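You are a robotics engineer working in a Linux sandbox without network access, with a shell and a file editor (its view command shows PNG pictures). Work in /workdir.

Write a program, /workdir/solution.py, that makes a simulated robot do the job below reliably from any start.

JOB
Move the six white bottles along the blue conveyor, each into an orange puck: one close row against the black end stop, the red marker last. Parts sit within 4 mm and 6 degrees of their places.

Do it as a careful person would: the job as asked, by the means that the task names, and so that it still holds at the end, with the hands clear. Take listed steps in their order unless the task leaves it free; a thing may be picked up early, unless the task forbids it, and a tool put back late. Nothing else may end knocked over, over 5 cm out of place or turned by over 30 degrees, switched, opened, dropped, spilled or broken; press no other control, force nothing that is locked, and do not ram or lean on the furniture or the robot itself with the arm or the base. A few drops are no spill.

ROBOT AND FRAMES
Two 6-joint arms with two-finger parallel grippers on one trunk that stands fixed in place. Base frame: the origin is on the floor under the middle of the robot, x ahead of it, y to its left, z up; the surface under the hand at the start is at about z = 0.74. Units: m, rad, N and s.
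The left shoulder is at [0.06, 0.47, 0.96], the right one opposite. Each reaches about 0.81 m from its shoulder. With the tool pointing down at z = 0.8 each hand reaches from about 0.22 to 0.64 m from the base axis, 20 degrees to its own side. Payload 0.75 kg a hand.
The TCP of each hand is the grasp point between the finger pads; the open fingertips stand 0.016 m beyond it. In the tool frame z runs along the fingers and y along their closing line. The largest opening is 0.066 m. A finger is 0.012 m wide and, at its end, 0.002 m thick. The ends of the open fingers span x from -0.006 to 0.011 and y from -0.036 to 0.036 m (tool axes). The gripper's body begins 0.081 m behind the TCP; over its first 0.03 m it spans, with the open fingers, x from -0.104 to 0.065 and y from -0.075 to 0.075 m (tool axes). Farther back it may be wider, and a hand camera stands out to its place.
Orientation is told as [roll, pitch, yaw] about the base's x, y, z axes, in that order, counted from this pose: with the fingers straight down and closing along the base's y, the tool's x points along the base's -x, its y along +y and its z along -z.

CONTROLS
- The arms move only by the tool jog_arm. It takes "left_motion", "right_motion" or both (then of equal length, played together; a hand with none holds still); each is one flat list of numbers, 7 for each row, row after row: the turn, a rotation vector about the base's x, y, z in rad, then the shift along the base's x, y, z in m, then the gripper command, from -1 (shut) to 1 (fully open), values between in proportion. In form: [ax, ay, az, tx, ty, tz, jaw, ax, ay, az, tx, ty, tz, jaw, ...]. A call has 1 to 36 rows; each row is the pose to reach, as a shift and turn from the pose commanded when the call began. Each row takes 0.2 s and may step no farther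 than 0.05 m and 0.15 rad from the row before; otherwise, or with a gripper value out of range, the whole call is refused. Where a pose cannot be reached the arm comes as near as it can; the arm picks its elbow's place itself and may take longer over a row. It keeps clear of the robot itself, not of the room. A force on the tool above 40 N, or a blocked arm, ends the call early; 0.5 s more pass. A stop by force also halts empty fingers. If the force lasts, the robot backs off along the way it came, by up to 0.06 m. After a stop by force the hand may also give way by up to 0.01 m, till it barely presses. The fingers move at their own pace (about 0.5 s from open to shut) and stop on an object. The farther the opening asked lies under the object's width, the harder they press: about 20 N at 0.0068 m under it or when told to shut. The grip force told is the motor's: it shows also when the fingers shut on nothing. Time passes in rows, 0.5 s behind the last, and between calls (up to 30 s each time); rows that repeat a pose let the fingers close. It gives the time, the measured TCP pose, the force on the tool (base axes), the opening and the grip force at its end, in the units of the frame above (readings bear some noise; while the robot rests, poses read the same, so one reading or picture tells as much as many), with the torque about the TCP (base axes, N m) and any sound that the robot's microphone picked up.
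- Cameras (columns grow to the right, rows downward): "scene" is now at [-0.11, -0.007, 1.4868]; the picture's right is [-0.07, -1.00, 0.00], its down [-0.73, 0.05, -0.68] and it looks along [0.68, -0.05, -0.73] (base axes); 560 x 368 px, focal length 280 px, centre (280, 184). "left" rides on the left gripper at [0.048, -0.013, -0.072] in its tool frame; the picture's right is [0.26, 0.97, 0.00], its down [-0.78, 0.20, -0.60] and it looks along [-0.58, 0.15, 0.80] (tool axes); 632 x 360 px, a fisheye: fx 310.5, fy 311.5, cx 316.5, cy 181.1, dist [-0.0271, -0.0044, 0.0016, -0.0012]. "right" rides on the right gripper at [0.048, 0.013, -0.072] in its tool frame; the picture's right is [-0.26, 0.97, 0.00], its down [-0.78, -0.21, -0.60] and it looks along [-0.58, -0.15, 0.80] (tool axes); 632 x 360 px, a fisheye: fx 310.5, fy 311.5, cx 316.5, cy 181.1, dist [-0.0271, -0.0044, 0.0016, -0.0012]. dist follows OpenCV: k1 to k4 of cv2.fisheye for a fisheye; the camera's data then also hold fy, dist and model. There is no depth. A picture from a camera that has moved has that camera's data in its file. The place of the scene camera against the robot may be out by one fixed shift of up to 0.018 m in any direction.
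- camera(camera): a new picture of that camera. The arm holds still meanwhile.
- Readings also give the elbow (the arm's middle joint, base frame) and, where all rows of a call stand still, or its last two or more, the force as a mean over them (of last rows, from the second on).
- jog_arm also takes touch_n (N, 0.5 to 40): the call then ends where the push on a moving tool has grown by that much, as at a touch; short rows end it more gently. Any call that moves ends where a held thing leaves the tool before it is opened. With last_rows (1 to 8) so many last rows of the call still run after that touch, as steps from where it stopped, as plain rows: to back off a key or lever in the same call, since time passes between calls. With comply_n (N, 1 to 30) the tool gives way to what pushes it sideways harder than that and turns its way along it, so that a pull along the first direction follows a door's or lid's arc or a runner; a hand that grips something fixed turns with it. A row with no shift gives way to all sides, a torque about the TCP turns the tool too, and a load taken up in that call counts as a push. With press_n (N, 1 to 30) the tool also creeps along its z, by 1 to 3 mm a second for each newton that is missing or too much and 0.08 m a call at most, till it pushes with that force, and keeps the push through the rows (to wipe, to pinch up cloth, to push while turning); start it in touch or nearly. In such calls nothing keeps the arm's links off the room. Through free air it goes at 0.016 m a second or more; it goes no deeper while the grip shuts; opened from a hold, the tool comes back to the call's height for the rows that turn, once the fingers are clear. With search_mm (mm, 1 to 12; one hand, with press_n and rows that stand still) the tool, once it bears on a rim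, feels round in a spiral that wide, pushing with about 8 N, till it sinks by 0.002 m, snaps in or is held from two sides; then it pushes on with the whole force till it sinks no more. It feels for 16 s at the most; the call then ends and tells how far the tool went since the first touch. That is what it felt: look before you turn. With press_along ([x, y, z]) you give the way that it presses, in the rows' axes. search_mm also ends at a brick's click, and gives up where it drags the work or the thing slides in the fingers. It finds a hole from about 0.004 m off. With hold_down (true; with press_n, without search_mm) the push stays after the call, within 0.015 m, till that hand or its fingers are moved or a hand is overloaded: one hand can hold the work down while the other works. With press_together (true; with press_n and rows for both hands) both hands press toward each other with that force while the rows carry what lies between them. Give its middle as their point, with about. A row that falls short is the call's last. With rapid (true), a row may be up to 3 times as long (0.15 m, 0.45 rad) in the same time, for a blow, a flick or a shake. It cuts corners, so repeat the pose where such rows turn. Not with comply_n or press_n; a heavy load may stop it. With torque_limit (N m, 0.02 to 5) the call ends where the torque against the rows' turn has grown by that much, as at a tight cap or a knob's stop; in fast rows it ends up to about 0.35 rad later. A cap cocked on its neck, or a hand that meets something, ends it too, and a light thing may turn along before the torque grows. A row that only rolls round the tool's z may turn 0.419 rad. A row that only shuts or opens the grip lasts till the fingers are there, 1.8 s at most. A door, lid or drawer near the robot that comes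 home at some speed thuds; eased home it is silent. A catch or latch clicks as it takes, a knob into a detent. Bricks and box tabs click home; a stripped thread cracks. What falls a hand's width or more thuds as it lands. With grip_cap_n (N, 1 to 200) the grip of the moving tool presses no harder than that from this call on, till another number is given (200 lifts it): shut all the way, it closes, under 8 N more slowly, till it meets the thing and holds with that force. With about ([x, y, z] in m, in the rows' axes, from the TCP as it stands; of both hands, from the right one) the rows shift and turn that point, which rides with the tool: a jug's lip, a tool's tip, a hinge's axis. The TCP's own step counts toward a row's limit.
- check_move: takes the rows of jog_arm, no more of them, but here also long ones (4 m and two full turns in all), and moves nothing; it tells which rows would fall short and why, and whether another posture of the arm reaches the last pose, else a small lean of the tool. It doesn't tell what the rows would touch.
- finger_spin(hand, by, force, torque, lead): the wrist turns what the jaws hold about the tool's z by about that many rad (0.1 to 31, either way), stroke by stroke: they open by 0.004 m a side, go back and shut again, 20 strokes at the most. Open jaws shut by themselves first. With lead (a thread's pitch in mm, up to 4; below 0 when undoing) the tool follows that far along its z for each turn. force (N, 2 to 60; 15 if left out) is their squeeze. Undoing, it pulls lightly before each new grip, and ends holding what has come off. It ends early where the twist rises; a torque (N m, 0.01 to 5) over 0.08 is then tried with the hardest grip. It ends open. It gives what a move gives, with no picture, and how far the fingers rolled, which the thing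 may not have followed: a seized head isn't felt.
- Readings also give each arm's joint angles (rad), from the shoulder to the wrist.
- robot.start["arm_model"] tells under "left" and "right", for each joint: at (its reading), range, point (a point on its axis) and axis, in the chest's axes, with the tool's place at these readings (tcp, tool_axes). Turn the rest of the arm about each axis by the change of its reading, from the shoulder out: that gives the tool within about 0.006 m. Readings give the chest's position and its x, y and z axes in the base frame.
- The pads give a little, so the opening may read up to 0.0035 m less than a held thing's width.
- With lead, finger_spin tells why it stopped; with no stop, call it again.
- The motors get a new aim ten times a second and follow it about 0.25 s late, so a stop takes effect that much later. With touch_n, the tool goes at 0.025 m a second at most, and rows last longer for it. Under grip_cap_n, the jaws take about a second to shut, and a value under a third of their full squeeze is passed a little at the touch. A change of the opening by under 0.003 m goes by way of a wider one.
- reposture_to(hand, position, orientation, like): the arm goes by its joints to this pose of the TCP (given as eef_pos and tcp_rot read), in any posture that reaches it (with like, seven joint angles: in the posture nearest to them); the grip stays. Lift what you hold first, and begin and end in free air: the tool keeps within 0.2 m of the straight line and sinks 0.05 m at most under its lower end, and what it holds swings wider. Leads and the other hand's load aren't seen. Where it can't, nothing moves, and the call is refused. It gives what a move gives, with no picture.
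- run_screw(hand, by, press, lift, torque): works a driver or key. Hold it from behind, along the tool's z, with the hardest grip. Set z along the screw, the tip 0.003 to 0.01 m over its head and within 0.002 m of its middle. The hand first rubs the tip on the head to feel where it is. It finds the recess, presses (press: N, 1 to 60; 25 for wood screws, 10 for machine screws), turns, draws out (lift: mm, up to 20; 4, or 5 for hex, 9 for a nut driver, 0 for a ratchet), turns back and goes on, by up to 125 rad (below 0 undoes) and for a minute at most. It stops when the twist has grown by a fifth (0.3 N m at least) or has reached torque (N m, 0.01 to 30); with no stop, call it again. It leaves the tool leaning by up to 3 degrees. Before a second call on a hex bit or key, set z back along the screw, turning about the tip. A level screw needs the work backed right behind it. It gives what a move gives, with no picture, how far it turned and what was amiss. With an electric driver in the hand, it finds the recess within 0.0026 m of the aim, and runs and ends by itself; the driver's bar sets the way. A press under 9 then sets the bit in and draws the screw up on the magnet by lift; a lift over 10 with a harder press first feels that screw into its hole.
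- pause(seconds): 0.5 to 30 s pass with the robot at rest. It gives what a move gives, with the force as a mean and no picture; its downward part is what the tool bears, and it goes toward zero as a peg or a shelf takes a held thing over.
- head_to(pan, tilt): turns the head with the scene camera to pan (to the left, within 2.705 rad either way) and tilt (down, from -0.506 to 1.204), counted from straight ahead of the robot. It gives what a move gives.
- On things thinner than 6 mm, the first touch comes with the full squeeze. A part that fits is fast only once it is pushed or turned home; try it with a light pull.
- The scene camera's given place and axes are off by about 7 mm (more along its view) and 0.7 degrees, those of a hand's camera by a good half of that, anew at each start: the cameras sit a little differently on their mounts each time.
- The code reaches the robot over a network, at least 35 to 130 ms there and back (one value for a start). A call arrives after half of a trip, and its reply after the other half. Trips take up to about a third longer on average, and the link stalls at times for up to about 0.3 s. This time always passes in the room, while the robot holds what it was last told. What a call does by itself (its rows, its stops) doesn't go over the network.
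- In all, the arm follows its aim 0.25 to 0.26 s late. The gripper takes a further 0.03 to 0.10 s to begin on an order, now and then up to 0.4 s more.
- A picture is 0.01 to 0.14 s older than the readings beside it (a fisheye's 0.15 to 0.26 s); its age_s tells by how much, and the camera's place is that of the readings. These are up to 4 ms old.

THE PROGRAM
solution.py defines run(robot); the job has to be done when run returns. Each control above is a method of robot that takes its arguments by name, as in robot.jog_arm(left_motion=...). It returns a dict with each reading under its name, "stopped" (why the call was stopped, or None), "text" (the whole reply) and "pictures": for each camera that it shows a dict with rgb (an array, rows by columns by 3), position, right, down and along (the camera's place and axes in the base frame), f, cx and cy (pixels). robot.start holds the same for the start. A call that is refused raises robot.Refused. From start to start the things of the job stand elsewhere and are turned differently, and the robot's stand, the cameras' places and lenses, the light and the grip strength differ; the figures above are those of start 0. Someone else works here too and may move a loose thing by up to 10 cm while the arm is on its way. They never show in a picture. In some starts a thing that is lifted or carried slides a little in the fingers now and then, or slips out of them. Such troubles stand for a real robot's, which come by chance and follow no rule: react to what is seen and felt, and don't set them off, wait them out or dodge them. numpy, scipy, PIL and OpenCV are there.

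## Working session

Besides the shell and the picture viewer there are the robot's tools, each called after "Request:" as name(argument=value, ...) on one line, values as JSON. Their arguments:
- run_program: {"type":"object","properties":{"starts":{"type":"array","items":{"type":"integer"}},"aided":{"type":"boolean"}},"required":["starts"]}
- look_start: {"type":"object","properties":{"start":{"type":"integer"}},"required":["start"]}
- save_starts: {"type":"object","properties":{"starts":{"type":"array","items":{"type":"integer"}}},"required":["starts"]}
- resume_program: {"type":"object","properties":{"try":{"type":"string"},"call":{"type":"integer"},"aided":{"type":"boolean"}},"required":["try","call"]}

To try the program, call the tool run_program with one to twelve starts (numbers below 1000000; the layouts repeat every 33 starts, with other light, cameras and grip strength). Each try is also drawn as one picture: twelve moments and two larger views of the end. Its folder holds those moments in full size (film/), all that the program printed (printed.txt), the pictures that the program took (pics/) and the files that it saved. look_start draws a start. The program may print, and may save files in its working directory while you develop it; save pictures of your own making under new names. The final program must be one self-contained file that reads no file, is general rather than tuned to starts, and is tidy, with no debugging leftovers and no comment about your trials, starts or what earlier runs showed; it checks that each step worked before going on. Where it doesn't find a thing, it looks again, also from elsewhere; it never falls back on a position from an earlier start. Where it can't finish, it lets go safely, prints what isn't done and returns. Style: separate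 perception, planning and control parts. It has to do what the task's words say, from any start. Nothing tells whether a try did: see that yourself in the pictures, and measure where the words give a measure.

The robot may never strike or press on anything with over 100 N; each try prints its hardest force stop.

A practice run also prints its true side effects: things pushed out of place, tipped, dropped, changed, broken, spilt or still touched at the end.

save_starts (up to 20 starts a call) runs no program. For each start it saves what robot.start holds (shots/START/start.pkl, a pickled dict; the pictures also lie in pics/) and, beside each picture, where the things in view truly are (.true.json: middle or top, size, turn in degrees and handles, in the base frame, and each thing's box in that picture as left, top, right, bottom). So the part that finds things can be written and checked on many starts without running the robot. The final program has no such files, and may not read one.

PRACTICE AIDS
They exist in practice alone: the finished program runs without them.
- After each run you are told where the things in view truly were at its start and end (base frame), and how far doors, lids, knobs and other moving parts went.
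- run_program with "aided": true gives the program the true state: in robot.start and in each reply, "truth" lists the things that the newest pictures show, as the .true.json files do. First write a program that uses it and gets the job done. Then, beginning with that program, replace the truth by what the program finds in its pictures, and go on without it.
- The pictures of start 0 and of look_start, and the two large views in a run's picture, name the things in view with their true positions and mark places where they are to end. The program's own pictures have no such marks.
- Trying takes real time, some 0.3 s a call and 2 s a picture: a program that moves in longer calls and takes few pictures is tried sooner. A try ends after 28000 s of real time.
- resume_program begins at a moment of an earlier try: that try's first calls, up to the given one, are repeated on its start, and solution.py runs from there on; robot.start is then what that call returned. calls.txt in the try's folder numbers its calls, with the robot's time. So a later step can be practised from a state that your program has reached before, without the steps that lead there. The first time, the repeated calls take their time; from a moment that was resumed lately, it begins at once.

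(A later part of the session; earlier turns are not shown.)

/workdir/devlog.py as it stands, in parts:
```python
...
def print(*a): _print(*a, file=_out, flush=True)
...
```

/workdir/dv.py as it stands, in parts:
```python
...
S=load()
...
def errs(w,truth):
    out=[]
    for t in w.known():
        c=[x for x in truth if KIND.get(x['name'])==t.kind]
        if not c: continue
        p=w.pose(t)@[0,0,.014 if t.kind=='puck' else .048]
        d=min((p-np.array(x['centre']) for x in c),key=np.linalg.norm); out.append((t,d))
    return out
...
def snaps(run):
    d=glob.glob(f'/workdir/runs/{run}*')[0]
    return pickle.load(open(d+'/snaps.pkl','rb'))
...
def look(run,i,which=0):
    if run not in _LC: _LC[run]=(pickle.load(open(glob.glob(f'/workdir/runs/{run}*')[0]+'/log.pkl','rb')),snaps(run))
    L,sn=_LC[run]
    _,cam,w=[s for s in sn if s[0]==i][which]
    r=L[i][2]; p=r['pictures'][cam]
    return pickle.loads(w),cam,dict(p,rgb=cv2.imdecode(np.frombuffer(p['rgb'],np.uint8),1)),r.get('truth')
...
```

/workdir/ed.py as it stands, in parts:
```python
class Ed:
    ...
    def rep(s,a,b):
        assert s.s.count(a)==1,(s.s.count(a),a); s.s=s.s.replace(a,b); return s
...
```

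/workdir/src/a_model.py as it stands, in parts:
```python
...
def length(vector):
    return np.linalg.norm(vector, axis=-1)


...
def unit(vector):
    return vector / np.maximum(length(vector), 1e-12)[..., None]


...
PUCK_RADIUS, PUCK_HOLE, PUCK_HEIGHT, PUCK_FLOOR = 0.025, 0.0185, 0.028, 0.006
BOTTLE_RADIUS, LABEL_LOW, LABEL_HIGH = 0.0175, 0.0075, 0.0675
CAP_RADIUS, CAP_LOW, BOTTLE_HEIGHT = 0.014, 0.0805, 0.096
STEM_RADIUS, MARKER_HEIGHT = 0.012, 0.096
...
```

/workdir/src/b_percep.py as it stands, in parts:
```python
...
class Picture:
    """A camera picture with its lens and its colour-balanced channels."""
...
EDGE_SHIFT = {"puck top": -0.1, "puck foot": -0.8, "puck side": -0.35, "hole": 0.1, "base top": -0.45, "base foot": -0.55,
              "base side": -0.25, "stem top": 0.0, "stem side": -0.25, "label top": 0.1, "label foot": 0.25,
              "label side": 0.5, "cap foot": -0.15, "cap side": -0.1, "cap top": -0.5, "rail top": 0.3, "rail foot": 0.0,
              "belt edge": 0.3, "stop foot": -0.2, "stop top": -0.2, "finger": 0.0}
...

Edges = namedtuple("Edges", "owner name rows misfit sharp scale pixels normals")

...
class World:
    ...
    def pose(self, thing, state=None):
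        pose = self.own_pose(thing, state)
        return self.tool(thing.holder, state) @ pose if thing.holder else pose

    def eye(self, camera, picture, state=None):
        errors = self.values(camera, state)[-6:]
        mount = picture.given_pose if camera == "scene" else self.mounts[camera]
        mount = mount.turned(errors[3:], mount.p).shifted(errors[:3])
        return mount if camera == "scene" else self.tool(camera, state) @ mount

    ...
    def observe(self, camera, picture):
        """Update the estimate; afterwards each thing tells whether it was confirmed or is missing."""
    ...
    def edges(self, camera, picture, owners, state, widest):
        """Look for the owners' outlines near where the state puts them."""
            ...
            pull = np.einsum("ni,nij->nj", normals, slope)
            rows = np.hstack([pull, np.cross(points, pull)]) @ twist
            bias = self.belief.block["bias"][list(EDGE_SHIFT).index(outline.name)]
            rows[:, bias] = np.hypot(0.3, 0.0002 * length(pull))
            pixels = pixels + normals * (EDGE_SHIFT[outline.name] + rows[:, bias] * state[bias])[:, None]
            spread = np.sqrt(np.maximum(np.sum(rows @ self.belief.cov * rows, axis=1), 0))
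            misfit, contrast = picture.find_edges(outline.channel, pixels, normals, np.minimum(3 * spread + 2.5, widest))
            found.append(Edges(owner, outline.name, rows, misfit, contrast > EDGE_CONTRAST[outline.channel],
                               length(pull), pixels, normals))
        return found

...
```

```bash
cd /workdir && cat src/d_ctrl.py src/e_job.py
```

```text
# ======================================================================================
# Control: moving soft arms precisely, and the skills built on that
# ======================================================================================


class Trouble(Exception):
    """A step did not work; the job takes stock and goes on from what it finds."""


def droop(hand, joints):
    """How far each joint sags under gravity, and how far friction makes it trail its aim."""
    _, fore, tool = links(hand, joints)
    outward = about_z(joints[0])[:, 0]
    wrist = tool.p - WRIST_TO_TCP * tool.R[:, 2]
    elbow_out, wrist_out, tool_out = (np.array([fore.p, wrist, tool.p]) - SHOULDER[hand]) @ outward
    torque = np.cross(tool.p - wrist, -UP)
    sag = np.array([0.0, 0.0163 * elbow_out + 0.0192 * wrist_out + 0.0158 * tool_out,
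                    0.0295 * (wrist_out - elbow_out) + 0.0046 * (tool_out - elbow_out),
                    0.045 * torque @ fore.R[:, 2], 0.037 * torque @ (fore.R @ about_z(joints[3]))[:, 1], 0.0])
    return sag, np.array([0.0046, 0.62 * abs(sag[1]), 0.008, 0.002, 0.0016, 0.0044])


class Arm:
    """Drives one arm so that its tool truly gets to the poses asked, in spite of sag and friction."""

    def __init__(self, robot, world, hand):
        self.robot, self.world, self.hand = robot, world, hand
        self.aim = None
        self.way, self.extra = np.zeros(6), np.zeros(6)
        self.opening = self.free_opening = MAX_OPENING
        self.reply = robot.start

    def take(self, reply):
        self.reply = reply
        self.world.note(reply)

    @property
    def tool(self):
        return self.world.tool(self.hand)

    def call(self, control, **arguments):
        try:
            self.take(getattr(self.robot, control)(**arguments))
        except self.robot.Refused as refusal:
            raise Trouble(f"a move of the {self.hand} arm was refused: {refusal}") from None
        if self.reply["stopped"]:
            self.reset(read_tool(self.reply, self.hand))
            raise Trouble(f"the {self.hand} arm {self.reply['stopped']}")

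    def reset(self, aim):
        self.aim, self.way, self.extra = aim, np.zeros(6), np.zeros(6)

    def reposture(self, pose):
        """Go by the joints to a pose as the motors read it; afterwards the commanded pose is known."""
        angles = Rotation.from_matrix(pose.R @ TOOL_DOWN).as_euler("xyz")
        self.call("reposture_to", hand=self.hand, position=pose.p.tolist(), orientation=angles.tolist(),
                  like=np.insert(inverse(self.hand, pose), 2, 0.0).tolist())
        self.reset(pose)

    def aim_for(self, joints):
        sag, play = droop(self.hand, joints)
        return forward(self.hand, joints - sag + play * self.way + self.extra)

    def send(self, aims):
        steps, last = [], self.aim
        for aim in aims:
            steps += straight(last, aim, 0.036)
            last = aim
        for first in range(0, len(steps), 36):
            part = steps[first:first + 36]
            rows = [np.r_[self.aim.turn_to(aim), aim.p - self.aim.p, 2 * self.opening / MAX_OPENING - 1] for aim in part]
            self.call("jog_arm", **{self.hand + "_motion": np.concatenate(rows).tolist()})
            self.aim = part[-1]

    def follow(self, poses, rest=1):
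        aims, last = [], self.world.joints[self.hand]
        for pose in poses:
            joints = self.world.joints_for(self.hand, pose, LONGEST_SPAN)
            moving = np.abs(joints - last) > 0.0015
            self.extra[moving & (np.sign(joints - last) != self.way)] = 0.0
            self.way[moving] = np.sign(joints - last)[moving]
            last = np.where(moving, joints, last)
            aims.append(self.aim_for(joints))
        self.send(aims + aims[-1:] * rest)

    def move(self, goal, step=0.012):
        self.follow(straight(self.tool, goal, step))

    def travel(self, goal, load=None):
        self.follow(transit(self.world, self.hand, goal, load))

    def settle(self, goal, point, tolerance, height_tolerance):
        """Nudge the joints until a point of the tool is where the goal has it. Gives what is left."""
        weights = 1 / np.r_[tolerance, tolerance, height_tolerance, [0.01] * 3]
        for attempt in range(6):
            tool, joints = self.tool, self.world.joints[self.hand]
            error = np.r_[goal @ point - tool @ point, tool.turn_to(goal)]
            if attempt == 5 or (sideways(error[:3]) < tolerance and abs(error[2]) < height_tolerance and length(error[3:]) < 0.02):
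                return error[:3]
            moved = [self.world.tool_at(self.hand, joints + 1e-5 * step) for step in np.eye(6)]
            slopes = np.array([np.r_[m @ point - tool @ point, tool.turn_to(m)] for m in moved]).T * 1e5 * weights[:, None]
            used = np.ones(6, bool)
            used[1] = abs(error[2]) > height_tolerance or attempt > 2
            for _ in range(2):
                change = np.zeros(6)
                part = slopes[:, used]
                change[used] = np.linalg.solve(part.T @ part + np.eye(used.sum()) / 0.012 ** 2, part.T @ (error * weights))
                used = np.abs(change) > min(0.0006, 0.5 * np.abs(change).max())
            change *= used
            sag, play = droop(self.hand, joints)
            way = np.where(used, np.sign(change), self.way)
            aim = inverse(self.hand, self.aim) + change
            aim = np.where(way != self.way, joints + change - sag + 0.9 * play * way, aim)
            self.way, self.extra = way, np.clip(aim - (joints + change - sag + play * way), -0.012, 0.012)
            self.send([self.aim_for(joints + change)])

    def set_opening(self, opening):
        self.opening = min(opening, MAX_OPENING)
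        self.send([self.aim] * 3)

    def holds(self, thing):
        return abs(self.world.opening[self.hand] + 0.001 - GRIP_WIDTH[thing.kind]) < 0.004


class Hands:
    """Looking, picking up and setting down, each with its checks."""

    def __init__(self, robot):
        self.robot, self.world = robot, World(robot.start)
        self.arms = {hand: Arm(robot, self.world, hand) for hand in HANDS}
        self.active = None

    def picture(self, camera):
        return Picture(self.robot.camera(camera=camera)["pictures"][camera])

    def look(self, camera):
        self.world.observe(camera, self.picture(camera))

    def use(self, hand):
        """Give one arm the workspace."""
        if self.active not in (None, hand):
            self.arms[self.active].travel(rest_pose(self.active))
        self.active = hand
        return self.arms[hand]

    def park(self):
        """Take both arms out of the scene camera's view."""
        for hand in sorted(HANDS, key=lambda hand: hand != self.active):
            arm, pose = self.arms[hand], park_pose(hand)
            if arm.aim is None or self.world.belt.base is None:
                arm.reposture(pose)
            elif length(arm.tool.p - pose.p) > 0.05:
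                self.active = hand
                arm.travel(pose)
        self.active = None

    def overview(self, pan=0.0, tilt=0.8):
        self.park()
        self.robot.head_to(pan=pan, tilt=tilt)
        self.robot.pause(seconds=0.5)
        self.look("scene")

    def view(self, hand, spot, swing, distance):
        """Look at a spot with a hand's camera, if that can get there."""
        pose = plan_view(self.world, hand, spot, swing, distance)
        if pose:
            self.use(hand).travel(pose)
            self.look(hand)

    def watch(self):
        """Look with the active hand until nothing in view moves any more."""
        world = self.world
        for _ in range(4):
            before = {thing: world.pose(thing).p for thing in world.standing()}
            self.robot.pause(seconds=0.5)
            self.look(self.active)
            if all(thing in before and length(world.pose(thing).p - before[thing]) < 0.002 for thing in world.standing()):
                return

    def pick(self, thing, hand, grip):
        arm, world, kind = self.use(hand), self.world, thing.kind
        arm.opening = arm.free_opening = APPROACH_OPENING[kind]
        expected = world.pose(thing).p
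        arm.travel(stand_off(gripping(kind, expected, grip)))
        self.look(hand)
        standing = world.pose(thing)
        if not thing.confirmed or length(standing.p - expected) > 0.009:
            world.doubt(thing, sliding(0.005))
            raise Trouble(f"{thing.name} is not where it was")
        goal = gripping(kind, standing.p, grip)
        arm.follow(resampled([arm.tool, backed_off(goal, 0.026), goal], 0.009))
        if length(goal @ PAD - arm.tool @ PAD) > 0.007 or length(arm.settle(goal, PAD, 0.0014, 0.002)) > 0.004:
            world.doubt(thing, sliding(0.005))
            raise Trouble(f"the fingers did not get round {thing.name}")
        arm.set_opening(0.0)
        if not arm.holds(thing):
            world.doubt(thing, sliding(0.01))
            raise Trouble(f"the fingers missed {thing.name}")
        own = arm.tool.inverse() @ standing
        own = own.shifted((0, -(own @ (UP * GRIP_HEIGHT[kind]))[1], 0))
        world.attach(thing, hand, own, held_doubt(0.001, 0.01) + (0, 0.0002, 0, 0.005, 0, 0.005))

    def holding(self, thing, foot, grip):
        """The tool's pose at which the held thing stands upright at the foot."""
        own, axes = self.world.own_pose(thing), tool_axes(grip.heading, grip.tilt)
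        axes = turn(np.cross(axes @ own.R[:, 2], UP)) @ axes
        return Pose(foot - axes @ own.p, axes)

    def hover(self, thing, site, grip):
        """Take the held thing over its site, and measure both."""
        arm, world = self.arms[thing.holder], self.world
        for _ in range(3):
            arm.travel(self.holding(thing, site.foot() + UP * (site.rim + 0.013), grip), thing)
            if not arm.holds(thing):
                raise Trouble(f"{thing.name} has left the fingers")
            world.observe_load(thing, self.picture(arm.hand))
            if not thing.confirmed:
                continue
            if (site.puck and site.puck.missing) or not world.has_room(thing, site.foot(), 0.003):
                raise Trouble(f"the place for {thing.name} has changed")
            pose = world.pose(thing)
            if sideways(pose.p - site.foot()) < 0.007 and pose.lean() < 0.09:
                return
        raise Trouble(f"{thing.name} sits badly in the fingers")

    def lower(self, thing, foot, grip, step):
        """Take the held thing's foot to a point; gives by how much it stays above it."""
        self.arms[thing.holder].move(self.holding(thing, foot, grip), step)
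        return self.world.pose(thing).p[2] - foot[2]

    def thread(self, thing, site, grip):
        """Bring the held thing's foot in below the rim round its site."""
        arm = self.arms[thing.holder]
        for offset in [np.zeros(3)] * 2 + list(ring(0.0018, 0.0, np.radians([0, 180, 90, 270]))):
            self.hover(thing, site, grip)
            goal = self.holding(thing, site.foot() + offset + UP * (site.rim + 0.004), grip)
            arm.move(goal, 0.005)
            arm.settle(goal, self.world.own_pose(thing).p, 0.001, 0.003)
            if self.lower(thing, site.foot() + offset + UP * (site.rim - 0.008), grip, 0.003) < 0.004:
                return
        raise Trouble(f"{thing.name} does not go in")

    def set_down(self, thing, site, grip):
        """Lower the held thing at the site, slide it home, let go, draw back and see that it stands."""
        arm, world = self.arms[thing.holder], self.world
        if site.rim:
            self.thread(thing, site, grip)
            way = [site.foot() + UP * 0.003, site.end() + UP * 0.003]
            arm.follow(resampled([arm.tool] + [self.holding(thing, foot, grip) for foot in way], 0.004))
        else:
            self.hover(thing, site, grip)
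            self.lower(thing, site.foot() + UP * 0.003, grip, 0.005)
        floor = site.end()[2]
        arm.move(arm.tool.shifted(UP * (floor - world.pose(thing).p[2] - 0.002)), 0.006)
        here = world.pose(thing).p
        if here[2] > floor + 0.008:
            raise Trouble(f"{thing.name} rests on something")
        arm.free_opening = RELEASE_OPENING[thing.kind]
        arm.set_opening(arm.free_opening)
        world.put(thing, Pose((*here[:2], floor)), sliding(0.002))
        world.push_row(site.pushed, here)
        if site.puck:
            world.nest(thing, site.puck)
        arm.move(stand_off(arm.tool))
        self.look(arm.hand)
        if not thing.confirmed:
            world.doubt(thing, sliding(0.005))
            raise Trouble(f"{thing.name} is not seen where it was set down")

    def get_clear(self):
        """Back the active hand away from whatever it has met, and see how things stand."""
        arm, world, load = self.arms[self.active], self.world, self.world.load()
        self.robot.pause(seconds=0.5)
        arm.set_opening(arm.opening)
        if load and arm.holds(load):
            arm.move(arm.tool.shifted(UP * 0.02))
            return
        if load:
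            foot = world.pose(load).p
            world.put(load, Pose((*foot[:2], BELT_Z if abs(world.lane(foot)[0]) < RAIL_INNER else TABLE_Z)), sliding(0.02))
            load.missing = True
        arm.set_opening(max(arm.free_opening, world.opening[arm.hand]))
        arm.move(backed_off(arm.tool, 0.035))
        self.watch()

    def put_away(self):
        """Stand the held thing on a free spot of the table."""
        load = self.world.load()
        plan = plan_put_away(self.world, load, load.holder)
        if plan is None:
            raise Trouble(f"there is no room to set {load.name} down")
        self.set_down(load, *plan)


# ======================================================================================
# The job
# ======================================================================================

BATCH = 3
PLACE_TOLERANCE = 0.0026
MAX_TROUBLES = 25
MAX_CORRECTIONS = 4
HEAD_POSES = ((0.0, 0.8), (0.0, 0.95), (0.25, 0.7), (-0.25, 0.7))


class Job:
    """Decides each next carry from how things stand, so that it can go on after any trouble."""

    def __init__(self, robot):
        self.robot, self.hands = robot, Hands(robot)
        self.world = self.hands.world
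        self.corrections = 0
        self.checked = False

    def lane(self, thing):
        return self.world.lane(self.world.pose(thing).p)

    def on_belt(self, things):
        standing = [thing for thing in self.world.standing() if thing in things and self.lane(thing)[2] > -0.02]
        return sorted(standing, key=lambda thing: self.lane(thing)[1])

    def row(self):
        """The pucks that stand in line behind the stop."""
        pucks = self.on_belt(self.world.pucks)
        return [puck for index, puck in enumerate(pucks) if self.lane(puck)[1] < slot(index) + 0.07]

    def lost(self):
        return [thing for thing in self.world.things if thing.base is None or thing.missing]

    def misplacement(self, thing, index):
        return sideways(self.lane(thing) - (0.0, slot(index), 0.0))

    # Looking.

    def survey(self):
        hands, world = self.hands, self.world
        for pan, tilt in HEAD_POSES:
            if world.belt.base is None:
                hands.overview(pan, tilt)
        if world.belt.base is None:
            raise Trouble("the conveyor is not to be seen")
        belt = world.pose(world.belt)
        middle = np.array([belt.p[0] - 0.13, 0.0, TABLE_Z])
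        hands.view("left", belt @ (-0.03, 0.66, 0.0), 0.5, 0.24)
        hands.view("left", middle + (0, 0.08, 0), -0.4, 0.28)
        hands.view("right", middle + (0, 0.04, 0), 0.4, 0.28)
        hands.view("right", belt @ (0.0, 0.03, 0.0), -1.2, 0.2)

    def search(self):
        """Look for whatever is unaccounted for, from more and more places."""
        hands, world = self.hands, self.world
        belt = world.pose(world.belt)
        last_seen = [(world.pose(thing).p, swing, 0.26) for thing in self.lost() if thing.base is not None for swing in (0.5, -0.7)]
        lane = [(belt @ (0.0, along, 0.03), 0.0, 0.24) for along in (0.75, 0.55, 0.3, 0.1)]
        table = [(belt @ (-0.17, along, TABLE_Z - BELT_Z), 0.0, 0.3) for along in (0.0, 0.2, 0.4, 0.6, 0.8)]
        for view in last_seen + [None] + lane + table:
            if not self.lost():
                return
            if view:
                hands.view(nearer_hand(view[0]), *view)
            else:
                hands.overview()

    def check_row(self):
        """Measure the finished row afresh."""
        world = self.world
        for thing in self.on_belt(world.things):
            world.doubt(thing, sliding(0.001))
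        for index in (5.5, 3.5, 1.5, 0):
            self.hands.view("right", world.pose(world.belt) @ (0.0, slot(index), 0.04), -0.3, 0.17)
        self.checked = True

    # Carrying.

    def bring(self, thing, sites):
        """Carry a thing to one of the sites, or half way for the other hand."""
        carry = plan_route(self.world, thing, sites)
        if carry is None:
            raise Trouble(f"{thing.name} is out of reach")
        self.checked = False
        self.hands.pick(thing, carry.hand, carry.source)
        self.hands.set_down(thing, carry.site, carry.target)

    def spare(self, things, used):
        """The next of these things to take: from the table if one is there, and as near the stop as may be."""
        free = [thing for thing in self.world.standing() if thing in things and thing not in used]
        if not free:
            raise Trouble(f"a {things[0].kind} is not to be found")
        start = SHOULDER["right"]
        return min(free, key=lambda thing: length(self.world.pose(thing).p - start) + (self.lane(thing)[2] > -0.02))

    def step(self):
        """Do the next piece of the job, three pucks and three bottles at a time. False once none is left."""
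        world, row = self.world, self.row()
        bottles = [world.bottle_in(puck) for puck in row]
        empty = [puck for puck, bottle in zip(row, bottles) if not bottle]
        if len(row) < min(BOTTLES, (len(row) - len(empty)) // BATCH * BATCH + BATCH):
            self.bring(self.spare(world.pucks, row), row_sites(world, row))
        elif empty:
            self.bring(self.spare(world.bottles, bottles), [puck_site(world, row, empty[0])])
        elif not self.on_belt([world.marker]) or self.misplacement(world.marker, BOTTLES) > 0.02:
            self.bring(self.spare([world.marker], []), row_sites(world, row)[:1])
        elif not self.checked:
            self.check_row()
        else:
            return self.correct(row, bottles)
        return True

    def correct(self, row, bottles):
        """Close the first gap in the finished row. False if there is none, or no use in trying again."""
        world = self.world
        loose = [index for index, thing in enumerate(row + [world.marker]) if self.lane(thing)[1] - slot(index) > PLACE_TOLERANCE]
        if not loose or self.corrections == MAX_CORRECTIONS:
            return False
        self.corrections += 1
        if loose[0] < BOTTLES and self.corrections > 1:
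            self.bring(bottles[loose[0]], [puck_site(world, row, row[loose[0]])])
        else:
            self.bring(world.marker, row_sites(world, row)[:1])
        return True

    def recover(self):
        if self.hands.active:
            self.hands.get_clear()
        if self.world.load():
            self.hands.put_away()

    def work(self):
        surveyed, troubled = False, False
        for _ in range(MAX_TROUBLES):
            try:
                if troubled:
                    self.recover()
                if not surveyed:
                    self.survey()
                    surveyed = True
                self.search()
                while self.step():
                    self.search()
                return
            except Trouble as trouble:
                print(f"Trouble: {trouble}")
                troubled = True

    def run(self):
        for hand in HANDS:
            self.world.observe_fingers(hand, Picture(self.robot.start["pictures"][hand]))
        self.work()
        self.hands.park()


def run(robot):
    Job(robot).run()
```

```bash
cd /workdir && cat devlog.py dv.py t11.py snap.py tr.py ed.py; ls; ls runs
```

```text
# ---- development wrapper
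import pickle, time, traceback
LOG = []
_print = print
_out = open('out.txt', 'w')
def print(*a): _print(*a, file=_out, flush=True)
def _slim(r):
    r = dict(r); r.pop('text', None)
    if r.get('pictures'):
        r['pictures'] = {c: dict(p, rgb=cv2.imencode('.png', np.ascontiguousarray(p['rgb']))[1].tobytes()) for c, p in r['pictures'].items()}
    return r
class Logged:
    def __init__(s, robot):
        s._r = robot; s.start = robot.start; s.Refused = robot.Refused; s.truth = robot.start.get('truth'); s.n = 0
        LOG.append(('start', {}, _slim(robot.start)))
    def __getattr__(s, name):
        def call(**kw):
            s.n += 1
            try:
                r = getattr(s._r, name)(**kw)
            except s.Refused as e:
                LOG.append((name, kw, str(e))); raise
            LOG.append((name, kw, _slim(r)))
            s.truth = r.get('truth')
            if r.get('stopped'): print('   STOPPED', s.n, r['stopped'])
            return r
        return call
_KIND = {'orange puck': 'puck', 'white bottle': 'bottle', 'red lot marker': 'marker'}
def mm(v): return np.round(np.asarray(v) * 1000, 1).tolist()
def true_of(robot, world, thing):
    c = [x for x in robot.truth or [] if _KIND.get(x['name']) == thing.kind]
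    p = world.pose(thing) @ (UP * HEIGHT[thing.kind] / 2)
    if not c: return 'est %s' % mm(p)
    x = min(c, key=lambda x: length(p - x['centre']))
    return 'true %s t%s err %s' % ([round(v * 1000) for v in x['centre']], x['tilt'], mm(p - x['centre']))
def _wrap(owner, name, after, before=None):
    f = owner[name] if isinstance(owner, dict) else getattr(owner, name)
    def g(*a, **k):
        b = before(*a, **k) if before else None
        r = f(*a, **k)
        after(r, b, *a, **k)
        return r
    if isinstance(owner, dict): owner[name] = g
    else: setattr(owner, name, g)
_R = {}
def _st(w): return ''.join('-' if t.base is None else 'C' if t.confirmed else 'M' if t.missing else '.' for t in w.things)
def _obs(r, b, w, cam, pic):
    print('  ', _R['r'].n, 'look', cam, _st(w), mm(w.pose(w.belt).p[:2]) if w.belt.base is not None else None)
_wrap(World, 'observe', _obs)
_wrap(globals(), 'plan_route', lambda r, b, w, t, foot: print(_R['r'].n, t.name, mm(w.pose(t).p), '->', r and (r.hand, mm(r.site.foot()), mm(r.site.end())[1], round(float(r.cost), 2), np.degrees([r.source.heading, r.target.heading, r.target.tilt]).round().tolist())))
def _held(w): return next((t for t in w.things if t.holder), None)
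def _tr(w): return true_of(_R['r'], w, _held(w)) if _held(w) else ''
_wrap(Arm, 'settle', lambda r, b, a, goal, point, *_: print('   settle', b[1], mm(r), a.robot.n - b[0], _tr(a.world)), lambda a, goal, point, *_: (a.robot.n, mm(goal @ point - a.tool @ point)))
_wrap(Hands, 'pick', lambda r, b, h, t, hand, g: print('   gripped', h.world.opening[hand], h.arms[hand].reply[hand + '_grasp_force'], _tr(h.world)))
_wrap(World, 'observe_load', lambda r, b, w, t, pic: print('   held', t.confirmed, 'shift', mm(w.own_pose(t).p - b.p), 'turn', np.degrees(b.turn_to(w.own_pose(t))).round(1).tolist(), 'lean %.1f' % np.degrees(w.pose(t).lean()), _tr(w)), lambda w, t, pic: w.own_pose(t))
_wrap(Hands, 'lower', lambda r, b, h, t, foot, *_: print('   lower', mm(h.world.pose(t).p - foot), _tr(h.world), h.arms[t.holder].reply[t.holder + '_wrist_force']))
_wrap(Hands, 'set_down', lambda r, b, h, t, *_: print('   placed', true_of(h.robot, h.world, t)))
_wrap(Job, 'check_row', lambda r, b, j: print('   ROW', [mm(j.lane(t)[:2] - (0, slot(k))) for k, t in enumerate(j.row() + [j.world.marker])], [mm(j.lane(t)[:2] - (0, slot(k))) for k, t in enumerate(j.on_belt(j.world.bottles))]))
_run = run
def run(robot):
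    t0 = time.time()
    try:
        _R['r'] = Logged(robot); _run(_R['r'])
    except Exception:
        print(traceback.format_exc())
    finally:
        print('sim', next(l[2]['time_s'] for l in LOG[::-1] if isinstance(l[2], dict) and 'time_s' in l[2]), 'calls', len(LOG), 'pictures', sum(l[0] == 'camera' for l in LOG), 'real', round(time.time() - t0), 'cpu', round(time.process_time()))
        if type(robot).__name__ != 'Replay': pickle.dump(LOG, open('log.pkl', 'wb'))
        _out.close(); _print('done')
import os; os.environ["OMP_NUM_THREADS"]=os.environ["OPENBLAS_NUM_THREADS"]="1"
import sys,pickle,json,time,types,numpy as np,cv2
from PIL import Image
np.set_printoptions(suppress=True,precision=1,linewidth=200)
import glob
def load():
    m=types.ModuleType('sol'); sys.modules['sol']=m
    for f in sorted(glob.glob('/workdir/src/[a-e]_*.py')): exec(compile(open(f).read(),f,'exec'),m.__dict__)
    return m
S=load()
def sheet(ims,cols,name='/workdir/v/a.png'):
    h=max(i.shape[0] for i in ims); w=max(i.shape[1] for i in ims); rows=(len(ims)+cols-1)//cols
    W=np.zeros((rows*h,cols*w,3),np.uint8)
    for i,m in enumerate(ims): W[i//cols*h:i//cols*h+m.shape[0],i%cols*w:i%cols*w+m.shape[1]]=m
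    Image.fromarray(W).save(name)
def draw(w,cam,data,s=1,owners=None):
    pic=S.Picture(data); im=cv2.resize(data['rgb'],None,fx=s,fy=s,interpolation=cv2.INTER_CUBIC)
    for e in w.edges(cam,pic,owners or [w.belt]+w.known(),w.belief.mean,2.5):
        for p,m,sh in zip(e.pixels,e.misfit,e.sharp):
            cv2.circle(im,tuple(np.round((p+.5)*s-.5).astype(int).tolist()),0 if s<1.5 else 1,(255,0,255) if not sh else (0,255,0) if abs(m)<1.5 else (255,255,0),-1)
    return im
KIND={'orange puck':'puck','white bottle':'bottle','red lot marker':'marker'}
def errs(w,truth):
    out=[]
    for t in w.known():
        c=[x for x in truth if KIND.get(x['name'])==t.kind]
        if not c: continue
        p=w.pose(t)@[0,0,.014 if t.kind=='puck' else .048]
        d=min((p-np.array(x['centre']) for x in c),key=np.linalg.norm); out.append((t,d))
    return out
def loadlog(run):
    d=glob.glob(f'/workdir/runs/{run}*')[0]
    L=pickle.load(open(d+'/log.pkl','rb'))
    for n,k,r in L:
        if isinstance(r,dict):
            for p in (r.get('pictures') or {}).values(): p['rgb']=cv2.imdecode(np.frombuffer(p['rgb'],np.uint8),1)
    return L
def pics(run,idx,cols=2,s=1):
    L=loadlog(run); ims=[]
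    for i in idx:
        im=list(L[i][2]['pictures'].values())[0]['rgb']; im=cv2.resize(im,None,fx=s,fy=s,interpolation=cv2.INTER_AREA if s<1 else cv2.INTER_CUBIC)
        cv2.putText(im,str(i),(5,20),0,0.7,(255,255,0),2); ims.append(im)
    sheet(ims,cols)
def snaps(run):
    d=glob.glob(f'/workdir/runs/{run}*')[0]
    return pickle.load(open(d+'/snaps.pkl','rb'))
_LC={}
def look(run,i,which=0):
    if run not in _LC: _LC[run]=(pickle.load(open(glob.glob(f'/workdir/runs/{run}*')[0]+'/log.pkl','rb')),snaps(run))
    L,sn=_LC[run]
    _,cam,w=[s for s in sn if s[0]==i][which]
    r=L[i][2]; p=r['pictures'][cam]
    return pickle.loads(w),cam,dict(p,rgb=cv2.imdecode(np.frombuffer(p['rgb'],np.uint8),1)),r.get('truth')
def st(w): return ''.join('-' if t.base is None else 'C' if t.confirmed else 'M' if t.missing else '.' for t in w.things)
def label(im,t):
    cv2.putText(im,str(t),(5,20),0,0.6,(255,255,0),2); return im
from dv import *
import collections
R=collections.defaultdict(list); E=[]; conf=[]
for run in sys.argv[2:]:
    bx=0.615 if run[-1] in '1368' else 0.565
    for i,cam,_ in snaps(run)[5::int(sys.argv[1])]:
        w,cam,d,tr=look(run,i); pic=S.Picture(d); w.observe(cam,pic)
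        if cam=='scene': continue
        if w.load() and w.load().kind=='bottle': conf.append(w.load().confirmed)
        er=dict(errs(w,tr)); own=[]
        pk=[er[t] for t in w.pucks if t.confirmed and not t.holder and w.pose(t).p[2]>0.79]
        for t in w.bottles:
            if t.confirmed and not t.holder and w.pose(t).p[2]>0.79:
                near=[er[p] for p in w.pucks if p.confirmed and not p.holder and S.length(w.pose(p).p-w.pose(t).p)<0.06]
                if not near: continue
                e=er[t]-np.mean(near,0); v=S.unit((w.pose(t).p-w.eye(cam,pic).p)*(1,1,0)); E.append((e@v,e@np.cross(S.UP,v),e[2]))
                w.belief.mean[w.belief.block[t.name][:3]]-=e; own.append(t)
        if not own: continue
        w.belief.mean[w.belief.block['bias']]=0
        for e in w.edges(cam,pic,own,w.belief.mean,4):
            if e.sharp.sum()>=3: R[e.name].append((e.scale.mean()/1000,np.median(e.misfit[e.sharp]),e.sharp.mean()))
print('err along view, across, z',np.mean(E,0)*1000,np.std(E,0)*1000,'held confirmed',np.mean(conf))
for k,v in R.items():
    v=np.array(v); c=np.polyfit(v[:,0],v[:,1],1); print(k,len(v),'scale %.2f'%v[:,0].mean(),'mean px %.2f'%v[:,1].mean(),'mm %.2f px %.2f'%tuple(c),'sd %.2f'%np.std(v[:,1]-np.polyval(c,v[:,0])),'sharp %.2f'%v[:,2].mean())
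import os; os.environ["OMP_NUM_THREADS"]=os.environ["OPENBLAS_NUM_THREADS"]="1"
# replays a run with its own solution.py; saves the world before each look
import sys,os,types,copy,pickle,glob,numpy as np,cv2
def loadlog(d):
    L=pickle.load(open(d+'/log.pkl','rb'))
    return L
def dec(r):
    r=dict(r)
    if r.get('pictures'): r['pictures']={c:dict(p,rgb=cv2.imdecode(np.frombuffer(p['rgb'],np.uint8),1)) for c,p in r['pictures'].items()}
    return r
class Replay:
    class Refused(Exception): pass
    def __init__(s,L): s.L=L; s.i=0; s.start=dec(L[0][2])
    def __getattr__(s,name):
        def call(**kw):
            s.i+=1
            if s.i>=len(s.L) or s.L[s.i][0]!=name: raise SystemExit('diverged at %d'%s.i)
            r=s.L[s.i][2]
            if isinstance(r,str): raise s.Refused(r)
            return dec(r)
        return call
for run in sys.argv[1:]:
    d=glob.glob(f'/workdir/runs/{run}*')[0]
    os.makedirs('/tmp/rp'+run,exist_ok=True); os.chdir('/tmp/rp'+run)
    m=types.ModuleType('sol'); sys.modules['sol']=m
    exec(compile(open(d+'/solution.py').read(),'solution.py','exec'),m.__dict__)
    R=Replay(loadlog(d)); snaps=[]
    f=m.World.observe
    def g(w,cam,pic,*a,**k):
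        snaps.append((R.i,cam,pickle.dumps(w)))
        return f(w,cam,pic,*a,**k)
    m.World.observe=g
    try: m.run(R)
    except SystemExit as e: print(e)
    pickle.dump(snaps,open(d+'/snaps.pkl','wb')); print(run,len(snaps),R.i,len(R.L))
from dv import *
run,a,b=sys.argv[1],int(sys.argv[2]),int(sys.argv[3])
L=pickle.load(open(glob.glob(f'/workdir/runs/{run}*')[0]+'/log.pkl','rb'))
hand='right'
for i in range(a,min(b+1,len(L))):
    n,k,r=L[i]
    if not isinstance(r,dict): print(i,n,r); continue
    if n=='camera': print(i,n,k['camera']); continue
    s=''
    if n=='jog_arm':
        hand='left' if 'left_motion' in k else 'right'; rows=np.array(k[hand+'_motion']).reshape(-1,7); s=f'{hand[0]} {len(rows)} {(rows[-1,3:6]*1000).round(1)} {np.degrees(rows[-1,:3]).round(1)}'
    p=np.array(r[hand+'_eef_pos'])
    near=sorted([x for x in r.get('truth') or [] if x['name'] in KIND],key=lambda x:np.linalg.norm((p-x['centre'])[:2]))[:2]
    print(i,n[:5],s,'tcp',(p*1000).round(1),'F',r[hand+'_wrist_force'],'o',r[hand+'_opening'],[(x['name'][:1],[round(v*1000) for v in x['centre']],x['tilt']) for x in near],(r['stopped'] or '')[:60])
class Ed:
    def __init__(s,p): s.p='/workdir/'+p; s.s=open(s.p).read()
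    def rep(s,a,b):
        assert s.s.count(a)==1,(s.s.count(a),a); s.s=s.s.replace(a,b); return s
    def between(s,a,b,new):
        assert s.s.count(a)==1,(s.s.count(a),a)
        i=s.s.index(a); j=s.s.index(b,i) if b else len(s.s); s.s=s.s[:i]+new+s.s[j:]; return s
    def __enter__(s): return s
    def __exit__(s,t,*a):
        if t is None: open(s.p,'w').write(s.s)
__pycache__
an1.py
an2.py
an3.py
an4.py
an5.py
an6.py
an7.py
an8.py
build.sh
devlog.py
dv.py
ed.py
exp1.py
exp2.py
exp3.py
geo.py
pics
runs
shots
snap.py
solution.py
src
src_008
start0
t1.py
t10.py
t11.py
t2.py
t3.py
t4.py
t5.py
t6.py
t7.py
t8.py
t9.py
tr.py
v
002_start1
003_start0
004_start2
004_start7
005_start2
006_start1
006_start2
006_start5
007_start2
008_start0
008_start1
008_start2
008_start3
008_start5
008_start6
009_start0
009_start1
009_start2
009_start3
009_start5
009_start6
009_start8
009_start9
010_start0
```

```bash
cd /workdir && cp -r src src_009 && python3 - <<'E'
from ed import Ed
with Ed('src/a_model.py') as e:
    e.rep("BOTTLE_RADIUS, LABEL_LOW, LABEL_HIGH = 0.0175, 0.0075, 0.0675","BOTTLE_RADIUS, LABEL_LOW, LABEL_HIGH = 0.0178, 0.0075, 0.0682")
    e.rep("CAP_RADIUS, CAP_LOW, BOTTLE_HEIGHT = 0.014, 0.0805, 0.096","CAP_RADIUS, CAP_LOW, BOTTLE_HEIGHT = 0.014, 0.0812, 0.0965")
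with Ed('src/b_percep.py') as e:
    e.rep('"label top": 0.1','"label top": -0.3'); e.rep('"label side": 0.5, "cap foot": -0.15','"label side": 0.1, "cap foot": -0.35'); e.rep('"cap top": -0.5','"cap top": -1.1')
E
time python3 t11.py 2 009_start0 009_start1 009_start2 009_start6 009_start8
```

```text
err along view, across, z [ 0.5  0.2 -0. ] [0.6 0.6 0. ] held confirmed 1.0
label top 116 scale 1.75 mean px 1.12 mm 1.29 px -1.13 sd 0.80 sharp 0.93
cap foot 112 scale 1.81 mean px -0.91 mm -1.34 px 1.53 sd 0.53 sharp 0.94
label side 198 scale 1.51 mean px 0.07 mm 0.50 px -0.68 sd 0.75 sharp 0.97
cap side 172 scale 1.80 mean px 0.12 mm -0.09 px 0.27 sd 1.03 sharp 1.00
cap top 100 scale 1.85 mean px 0.73 mm 1.07 px -1.25 sd 0.59 sharp 0.99
real	1m54.519s
user	1m51.573s
sys	0m2.493s
```

```bash
cd /workdir && cp src_009/a_model.py src_009/b_percep.py src/ && cat > t12.py <<'E'
from dv import *
import collections
src=open('/workdir/src/b_percep.py').read().replace('"owner name rows misfit sharp scale pixels normals"','"owner name rows misfit sharp scale pixels normals points pull"').replace("length(pull), pixels, normals))","length(pull), pixels, normals, points, pull))")
exec(src,S.__dict__)
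R=collections.defaultdict(list); E=[]
for run in sys.argv[2:]:
    for i,cam,_ in snaps(run)[5::int(sys.argv[1])]:
        if cam=='scene': continue
        w,cam,d,tr=look(run,i)
        if not any(t.base is not None and not t.holder and w.pose(t).p[2]>0.79 for t in w.bottles) or not any(t.base is not None and w.pose(t).p[2]>0.79 for t in w.pucks): continue
        pic=S.Picture(d); w.observe(cam,pic)
        er=dict(errs(w,tr)); own=[]
        for t in w.bottles:
            if t.confirmed and not t.holder and w.pose(t).p[2]>0.79:
                near=[er[p] for p in w.pucks if p.confirmed and not p.holder and S.length(w.pose(p).p-w.pose(t).p)<0.06]
                if not near: continue
                e=er[t]-np.mean(near,0); v=S.unit((w.pose(t).p-w.eye(cam,pic).p)*(1,1,0)); E.append((e@v,e@np.cross(S.UP,v),e[2]))
                w.belief.mean[w.belief.block[t.name][:3]]-=e; own.append(t)
        if not own: continue
        w.belief.mean[w.belief.block['bias']]=0
        for e in w.edges(cam,pic,own,w.belief.mean,4):
            if e.sharp.sum()>=3:
                rad=S.unit((e.points-w.pose(e.owner).p)*(1,1,0))
                R[e.name]+=list(np.c_[np.sum(rad*e.pull,1)/1000,e.pull[:,2]/1000,np.ones(len(rad)),e.misfit,np.full(len(rad),int(run[-1]))][e.sharp])
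pickle.dump(dict(R),open('/tmp/res.pkl','wb'))
np.set_printoptions(precision=2)
print('err along view, across, z',np.mean(E,0)*1000,np.std(E,0)*1000)
from scipy.optimize import least_squares
for k,v in R.items():
    v=np.array(v); r=least_squares(lambda c:np.r_[v[:,:3]@c-v[:,3],c*3],np.zeros(3),loss='soft_l1',f_scale=.5)
    print(k,len(v),'mean',v[:,:4].mean(0),'dr,dz,px',r.x,'sd %.2f'%np.std(v[:,:3]@r.x-v[:,3]),[round(float(np.median(v[v[:,4]==s,3])),2) for s in np.unique(v[:,4])])
E
time python3 t12.py 1 009_start0 009_start1 009_start2 009_start6 009_start8 009_start3 009_start9
```

```text
err along view, across, z [ 0.54  0.18 -0.  ] [0.55 0.54 0.  ]
label top 3235 mean [-1.48  0.82  1.    0.7 ] dr,dz,px [-0.67 -0.06 -0.22] sd 0.85 [0.74, 0.14, 1.23, 0.75, 0.33, 1.05, 0.63]
cap foot 3158 mean [ 1.52 -0.92  1.   -1.29] dr,dz,px [-0.69  1.35  0.97] sd 0.80 [-1.33, -1.2, -1.45, -1.04, -1.51, -1.72, -1.13]
label side 3972 mean [1.52 0.   1.   0.16] dr,dz,px [ 0.27 -0.   -0.34] sd 1.25 [0.11, -0.02, 0.08, 0.26, -0.1, -0.07, -0.01]
cap side 1437 mean [1.85 0.   1.   0.1 ] dr,dz,px [ 0.07 -0.   -0.03] sd 1.11 [0.23, 0.03, -0.04, 0.08, -0.02, -0.1, 0.17]
cap top 2222 mean [1.51 1.   1.   0.4 ] dr,dz,px [ 0.61  0.38 -0.92] sd 0.91 [0.3, 0.04, 0.85, 0.25, 0.28, 0.11, 0.41]
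real	5m15.474s
user	5m8.615s
sys	0m6.417s
```

```bash
cd /workdir && python3 - <<'E'
from ed import Ed
with Ed('src/a_model.py') as e:
    e.rep("BOTTLE_RADIUS, LABEL_LOW, LABEL_HIGH = 0.0175, 0.0075, 0.0675","BOTTLE_RADIUS, LABEL_LOW, LABEL_HIGH = 0.0175, 0.0075, 0.0683")
    e.rep("CAP_RADIUS, CAP_LOW, BOTTLE_HEIGHT = 0.014, 0.0805, 0.096","CAP_RADIUS, CAP_LOW, BOTTLE_HEIGHT = 0.014, 0.0817, 0.0964")
E
time python3 t12.py 2 009_start0 009_start1 009_start2 009_start6; cat runs/009_start9/out.txt | head -120
```

```text
err along view, across, z [ 0.34  0.27 -0.  ] [0.64 0.57 0.  ]
label top 1061 mean [-1.43  0.83  1.    0.29] dr,dz,px [-0.84 -0.46 -0.52] sd 0.89 [0.46, -0.44, 0.82, -0.17]
cap foot 1023 mean [ 1.46 -0.92  1.   -0.57] dr,dz,px [-0.85  0.71  1.34] sd 0.81 [-0.59, -0.23, -0.64, -0.47]
label side 1279 mean [1.5  0.   1.   0.15] dr,dz,px [ 0.34 -0.   -0.45] sd 1.28 [0.13, -0.01, 0.12, -0.11]
cap side 447 mean [1.79 0.   1.   0.1 ] dr,dz,px [ 0.02 -0.    0.08] sd 1.12 [0.27, 0.17, 0.09, -0.03]
cap top 710 mean [1.44 0.97 1.   0.33] dr,dz,px [ 0.7   0.49 -1.17] sd 0.87 [0.21, -0.14, 0.66, 0.1]
   5 look scene CCCCCCCCCCCCC [596.8, -390.4]
   7 look left .......CCCCC. [585.2, -386.9]
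   9 look left C.C..CC.CCC.. [581.4, -384.3]
   12 look right C....CCC.C... [571.9, -389.4]
   14 look right ....C........ [566.7, -388.8]
14 puck 4 [395.1, -340.4, 740.0] -> ('right', [566.6, -354.8, 802.0], -365.8, 0.7, [21.0, 83.0, 0.0])
   16 look right ....C........ [565.8, -388.0]
   settle [1.7, 1.3, 1.6] [-0.1, 0.6, 0.5] 1 
   gripped 0.0484 25.3 true [395, -342, 754] t0 err [-0.3, 2.1, 0.0]
   21 look right ....C........ [566.6, -387.2]
   held True shift [-0.3, -0.4, -0.9] turn [0.1, 0.2, -0.0] lean 0.5 true [564, -358, 842] t0 err [1.6, 4.1, 0.4]
   settle [0.4, 0.7, 0.4] [0.4, 0.7, 0.4] 0 true [564, -358, 833] t0 err [2.1, 4.1, -0.4]
   lower [-0.2, -0.6, -0.4] true [565, -358, 821] t0 err [1.2, 4.2, -0.4] [0.5, 0.6, 2.7]
   28 look right ....CCC...... [567.2, -386.9]
   placed true [563, -365, 816] t0 err [1.9, 4.1, 0.0]
28 puck 3 [368.6, -158.4, 740.0] -> ('right', [566.8, -305.9, 802.0], -313.9, 0.56, [45.0, 48.0, 0.0])
   30 look right ...C.CC...... [567.2, -386.9]
Trouble: puck 3 is not where it was
   36 look right ...C.CC...... [567.2, -386.9]
   38 look right ...C.CC...... [567.2, -386.9]
38 puck 3 [370.9, -234.5, 740.0] -> ('right', [566.9, -305.7, 802.0], -313.9, 0.56, [37.0, 48.0, 0.0])
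   40 look right ...C..C...... [567.2, -386.9]
   settle [0.6, 0.7, -0.4] [0.6, 0.7, -0.4] 0 
   gripped 0.0487 24.6 true [370, -238, 754] t0 err [1.2, 2.7, 0.0]
   44 look right ...CC........ [567.1, -386.9]
   held True shift [0.1, -0.2, -0.4] turn [0.0, -0.0, 0.0] lean 1.0 true [562, -312, 838] t1 err [1.3, 4.4, -0.0]
   settle [-0.0, 0.8, 1.1] [-0.0, 0.8, 1.1] 0 true [565, -311, 832] t0 err [1.7, 4.4, -0.1]
   lower [-2.3, -2.0, -3.1] true [563, -312, 818] t1 err [1.6, 4.3, -0.1] [-8.2, -3.8, 0.9]
   51 look right ...CC........ [567.2, -387.3]
   placed true [564, -315, 816] t0 err [1.8, 4.2, -0.0]
51 puck 1 [347.3, -60.1, 740.0] -> ('right', [566.7, -255.8, 802.0], -264.4, 0.55, [55.0, 53.0, 0.0])
   53 look right .C...C....... [567.1, -387.4]
   settle [-0.1, 0.6, -0.2] [-0.1, 0.6, -0.2] 0 
   gripped 0.0485 25.0 true [347, -64, 754] t0 err [0.3, 3.2, 0.0]
   57 look right .C.CC.C...... [567.2, -387.3]
   held True shift [-0.0, -0.1, -0.7] turn [-0.0, 0.1, 0.0] lean 0.4 true [565, -262, 841] t0 err [1.6, 4.3, 0.8]
   settle [0.6, 2.2, 3.2] [-0.4, -0.1, -0.1] 3 true [565, -260, 832] t0 err [2.1, 4.4, 1.1]
   lower [-0.9, 0.8, -0.3] true [563, -259, 819] t0 err [2.8, 4.0, 1.7] [1.9, 0.9, 2.3]
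   67 look right .C.CC........ [567.5, -387.6]
   placed true [563, -265, 816] t0 err [1.9, 4.3, -0.0]
67 bottle 1 [559.1, 127.8, 802.0] -> ('left', [385.0, -25.0, 740.0], -25.0, 1.06, [-34.0, -57.0, 10.0])
   70 look left ......CCCC... [567.5, -387.7]
   settle [1.0, -1.9, 1.4] [-0.1, 0.6, 1.4] 2 
   gripped 0.0273 25.0 true [557, 124, 850] t0 err [1.1, 2.8, 0.0]
   76 look left .C.C.CCC..... [567.6, -387.6]
   held True shift [-0.3, 0.2, -0.8] turn [0.1, 0.1, -0.0] lean 0.5 true [379, -28, 796] t0 err [1.8, 2.2, 0.8]
   lower [-1.1, 1.0, -2.5] true [382, -27, 788] t0 err [2.0, 2.9, 0.5] [-1.0, 1.4, 4.3]
   81 look left .C.CCCCC..... [567.7, -387.9]
   placed true [383, -28, 788] t0 err [2.1, 2.4, 0.0]
81 bottle 1 [385.1, -25.6, 740.0] -> ('right', [565.6, -361.9, 808.0], -364.9, 0.0, [54.0, 12.0, 0.0])
   84 look right .....CCC..... [567.9, -388.0]
   settle [-0.8, 0.2, 0.2] [-0.8, 0.2, 0.2] 0 
   gripped 0.0274 25.0 true [384, -28, 788] t0 err [1.3, 2.7, -0.0]
   88 look right .C.CC..C..... [567.9, -388.1]
   held True shift [0.7, 0.6, -1.0] turn [-0.6, 0.4, -0.0] lean 1.0 true [562, -365, 891] t1 err [2.7, 2.9, 1.7]
   settle [0.2, 0.8, -0.3] [0.2, 0.8, -0.3] 0 true [562, -365, 881] t0 err [3.5, 2.5, 1.3]
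   lower [-0.3, -0.6, -0.4] true [562, -365, 869] t0 err [3.2, 2.7, 0.6] [1.2, 0.3, 1.0]
   95 look right .C.CC..C..... [567.8, -388.2]
   placed true [564, -366, 856] t0 err [3.0, 3.3, -0.0]
95 bottle 3 [565.8, 190.7, 802.0] -> ('left', [385.0, -25.0, 740.0], -25.0, 1.06, [-39.0, -57.0, 10.0])
   98 look left .....CC.CCC.. [567.8, -388.2]
   settle [1.1, -0.2, 0.9] [1.1, -0.2, 0.9] 0 
   gripped 0.0269 25.1 true [564, 187, 850] t0 err [1.2, 3.1, -0.0]
   102 look left .C...CC..C... [567.8, -388.2]
   held True shift [-0.1, 0.5, -0.1] turn [-0.0, 0.1, -0.0] lean 0.7 true [381, -29, 798] t1 err [1.4, 3.3, 0.3]
   lower [-0.4, 0.2, -2.2] true [383, -28, 788] t1 err [1.7, 3.1, 0.8] [0.6, -2.3, 4.1]
   107 look left .C.C.CC..C... [567.9, -388.3]
   placed true [384, -28, 788] t0 err [1.6, 2.3, 0.0]
107 bottle 3 [385.6, -25.7, 740.0] -> ('right', [566.9, -312.0, 808.0], -315.3, 0.01, [54.0, -3.0, 0.0])
   110 look right .....CC..C... [567.9, -388.4]
   settle [-0.2, -0.3, 1.3] [-0.2, -0.3, 1.3] 0 
   gripped 0.0273 25.0 true [383, -28, 788] t0 err [2.0, 2.9, 0.0]
   114 look right .C.CC..C.C... [567.9, -388.3]
   held True shift [1.2, -0.3, -0.4] turn [-0.0, 0.4, 0.0] lean 0.7 true [562, -316, 887] t0 err [3.3, 2.8, 0.5]
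   settle [1.5, 1.5, 3.5] [0.8, 1.0, 2.0] 5 true [564, -316, 879] t0 err [2.3, 2.8, 1.0]
   lower [-0.7, -0.1, -1.1] true [563, -315, 869] t0 err [3.3, 2.5, -0.1] [1.4, 0.6, 1.7]
   126 look right .C.CC..C.C... [568.0, -388.3]
   placed true [564, -316, 856] t0 err [2.5, 3.0, -0.0]
126 bottle 2 [567.6, 242.7, 802.0] -> ('left', [385.0, -25.0, 740.0], -25.0, 1.05, [-34.0, -57.0, 10.0])
   129 look left .....CC.C.CC. [568.0, -388.3]
   settle [-1.5, -0.4, 0.9] [0.0, 1.3, 0.4] 3 
   gripped 0.0272 24.8 true [566, 239, 850] t0 err [1.2, 3.2, 0.0]
   136 look left .C...CC.C.... [568.0, -388.4]
   held True shift [0.9, 0.3, -0.0] turn [0.1, 0.4, -0.0] lean 0.9 true [381, -27, 797] t1 err [1.1, 2.7, 0.9]
   lower [-1.9, 1.3, -1.6] true [382, -27, 788] t1 err [1.3, 2.9, 1.4] [-1.2, 0.2, 3.4]
   141 look left .C.C.CC.C.... [568.0, -388.4]
   placed true [383, -28, 788] t0 err [1.4, 3.0, 0.0]
141 bottle 2 [384.4, -25.0, 740.0] -> ('right', [565.3, -262.2, 808.0], -265.4, 0.0, [54.0, 32.0, 0.0])
   144 look right .....CC.C.... [568.0, -388.4]
   settle [1.2, 0.6, -0.7] [1.2, 0.6, -0.7] 0 
   gripped 0.0271 25.1 true [382, -28, 788] t0 err [1.7, 3.6, 0.0]
   148 look right .C.CCCCCCC... [568.0, -388.4]
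   held True shift [0.6, -0.3, -0.4] turn [0.0, 0.3, 0.0] lean 0.9 true [562, -267, 888] t0 err [2.5, 2.5, -0.1]
   settle [1.6, 1.4, 2.7] [-0.0, 0.8, 1.5] 1 true [562, -266, 880] t0 err [3.4, 2.9, 0.5]
   lower [-0.6, -0.6, -2.3] true [562, -265, 867] t1 err [2.6, 2.3, 0.7] [-7.6, -3.7, -1.6]
   156 look right .C.C.CCCCC... [568.0, -388.5]
   placed true [564, -266, 856] t0 err [2.8, 3.2, -0.0]
156 puck 6 [486.8, -91.3, 740.0] -> ('right', [567.3, -200.5, 802.0], -203.5, 0.94, [12.0, -42.0, 20.0])
   158 look right .....CC...... [568.0, -388.5]
   settle [1.6, -0.4, -0.0] [0.1, -0.4, -0.2] 1 
   gripped 0.0492 24.6 true [486, -94, 754] t0 err [0.9, 2.6, -0.0]
   163 look right ......C.C.... [568.0, -388.5]
   held True shift [-1.5, -0.3, 0.2] turn [0.1, -0.8, -0.0] lean 1.1 true [568, -204, 844] t0 err [2.4, 1.8, -0.6]
   settle [1.1, 1.1, 0.5] [-0.4, 0.0, 0.5] 1 true [565, -202, 833] t1 err [2.7, 1.5, -0.5]
   lower [-0.1, -2.0, -1.4] true [565, -204, 820] t1 err [2.3, 1.6, -0.4] [0.2, 0.7, 2.9]
   171 look right .C....C.C.... [568.0, -388.5]
   placed true [564, -207, 816] t0 err [2.3, 2.9, -0.0]
171 puck 5 [461.5, 73.8, 740.0] -> ('right', [567.1, -149.1, 802.0], -165.5, 0.83, [44.0, -38.0, 25.0])
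   173 look right ..C..C....C.. [568.0, -388.5]
   settle [2.4, 1.0, 0.1] [-0.3, 1.1, -4.2] 5 
Trouble: the fingers did not get round puck 5
   185 look right ..C..C....C.. [568.0, -388.5]
185 puck 5 [462.3, 73.8, 740.0] -> ('right', [567.1, -149.3, 802.0], -165.5, 0.82, [44.0, -38.0, 25.0])
   187 look right ..C..C....C.. [568.0, -388.5]
   settle [1.1, 0.7, 0.6] [1.1, 0.7, 0.6] 0 
   gripped 0.049 25.0 true [461, 72, 755] t0 err [1.2, 1.8, -1.0]
   191 look right .....C....... [568.0, -388.5]
   held True shift [-1.6, -0.2, 0.3] turn [0.0, -0.6, -0.0] lean 0.6 true [563, -154, 838] t0 err [2.9, 1.3, 0.2]
   settle [1.3, 0.7, -0.1] [0.8, 0.0, 0.6] 1 true [564, -151, 833] t0 err [2.3, 1.7, -0.6]
   lower [-1.6, -5.3, -5.1] true [563, -156, 816] t1 err [2.7, 1.6, -0.1] [-4.5, -3.9, 4.0]
real	1m34.451s
user	1m31.991s
sys	0m2.316s
```

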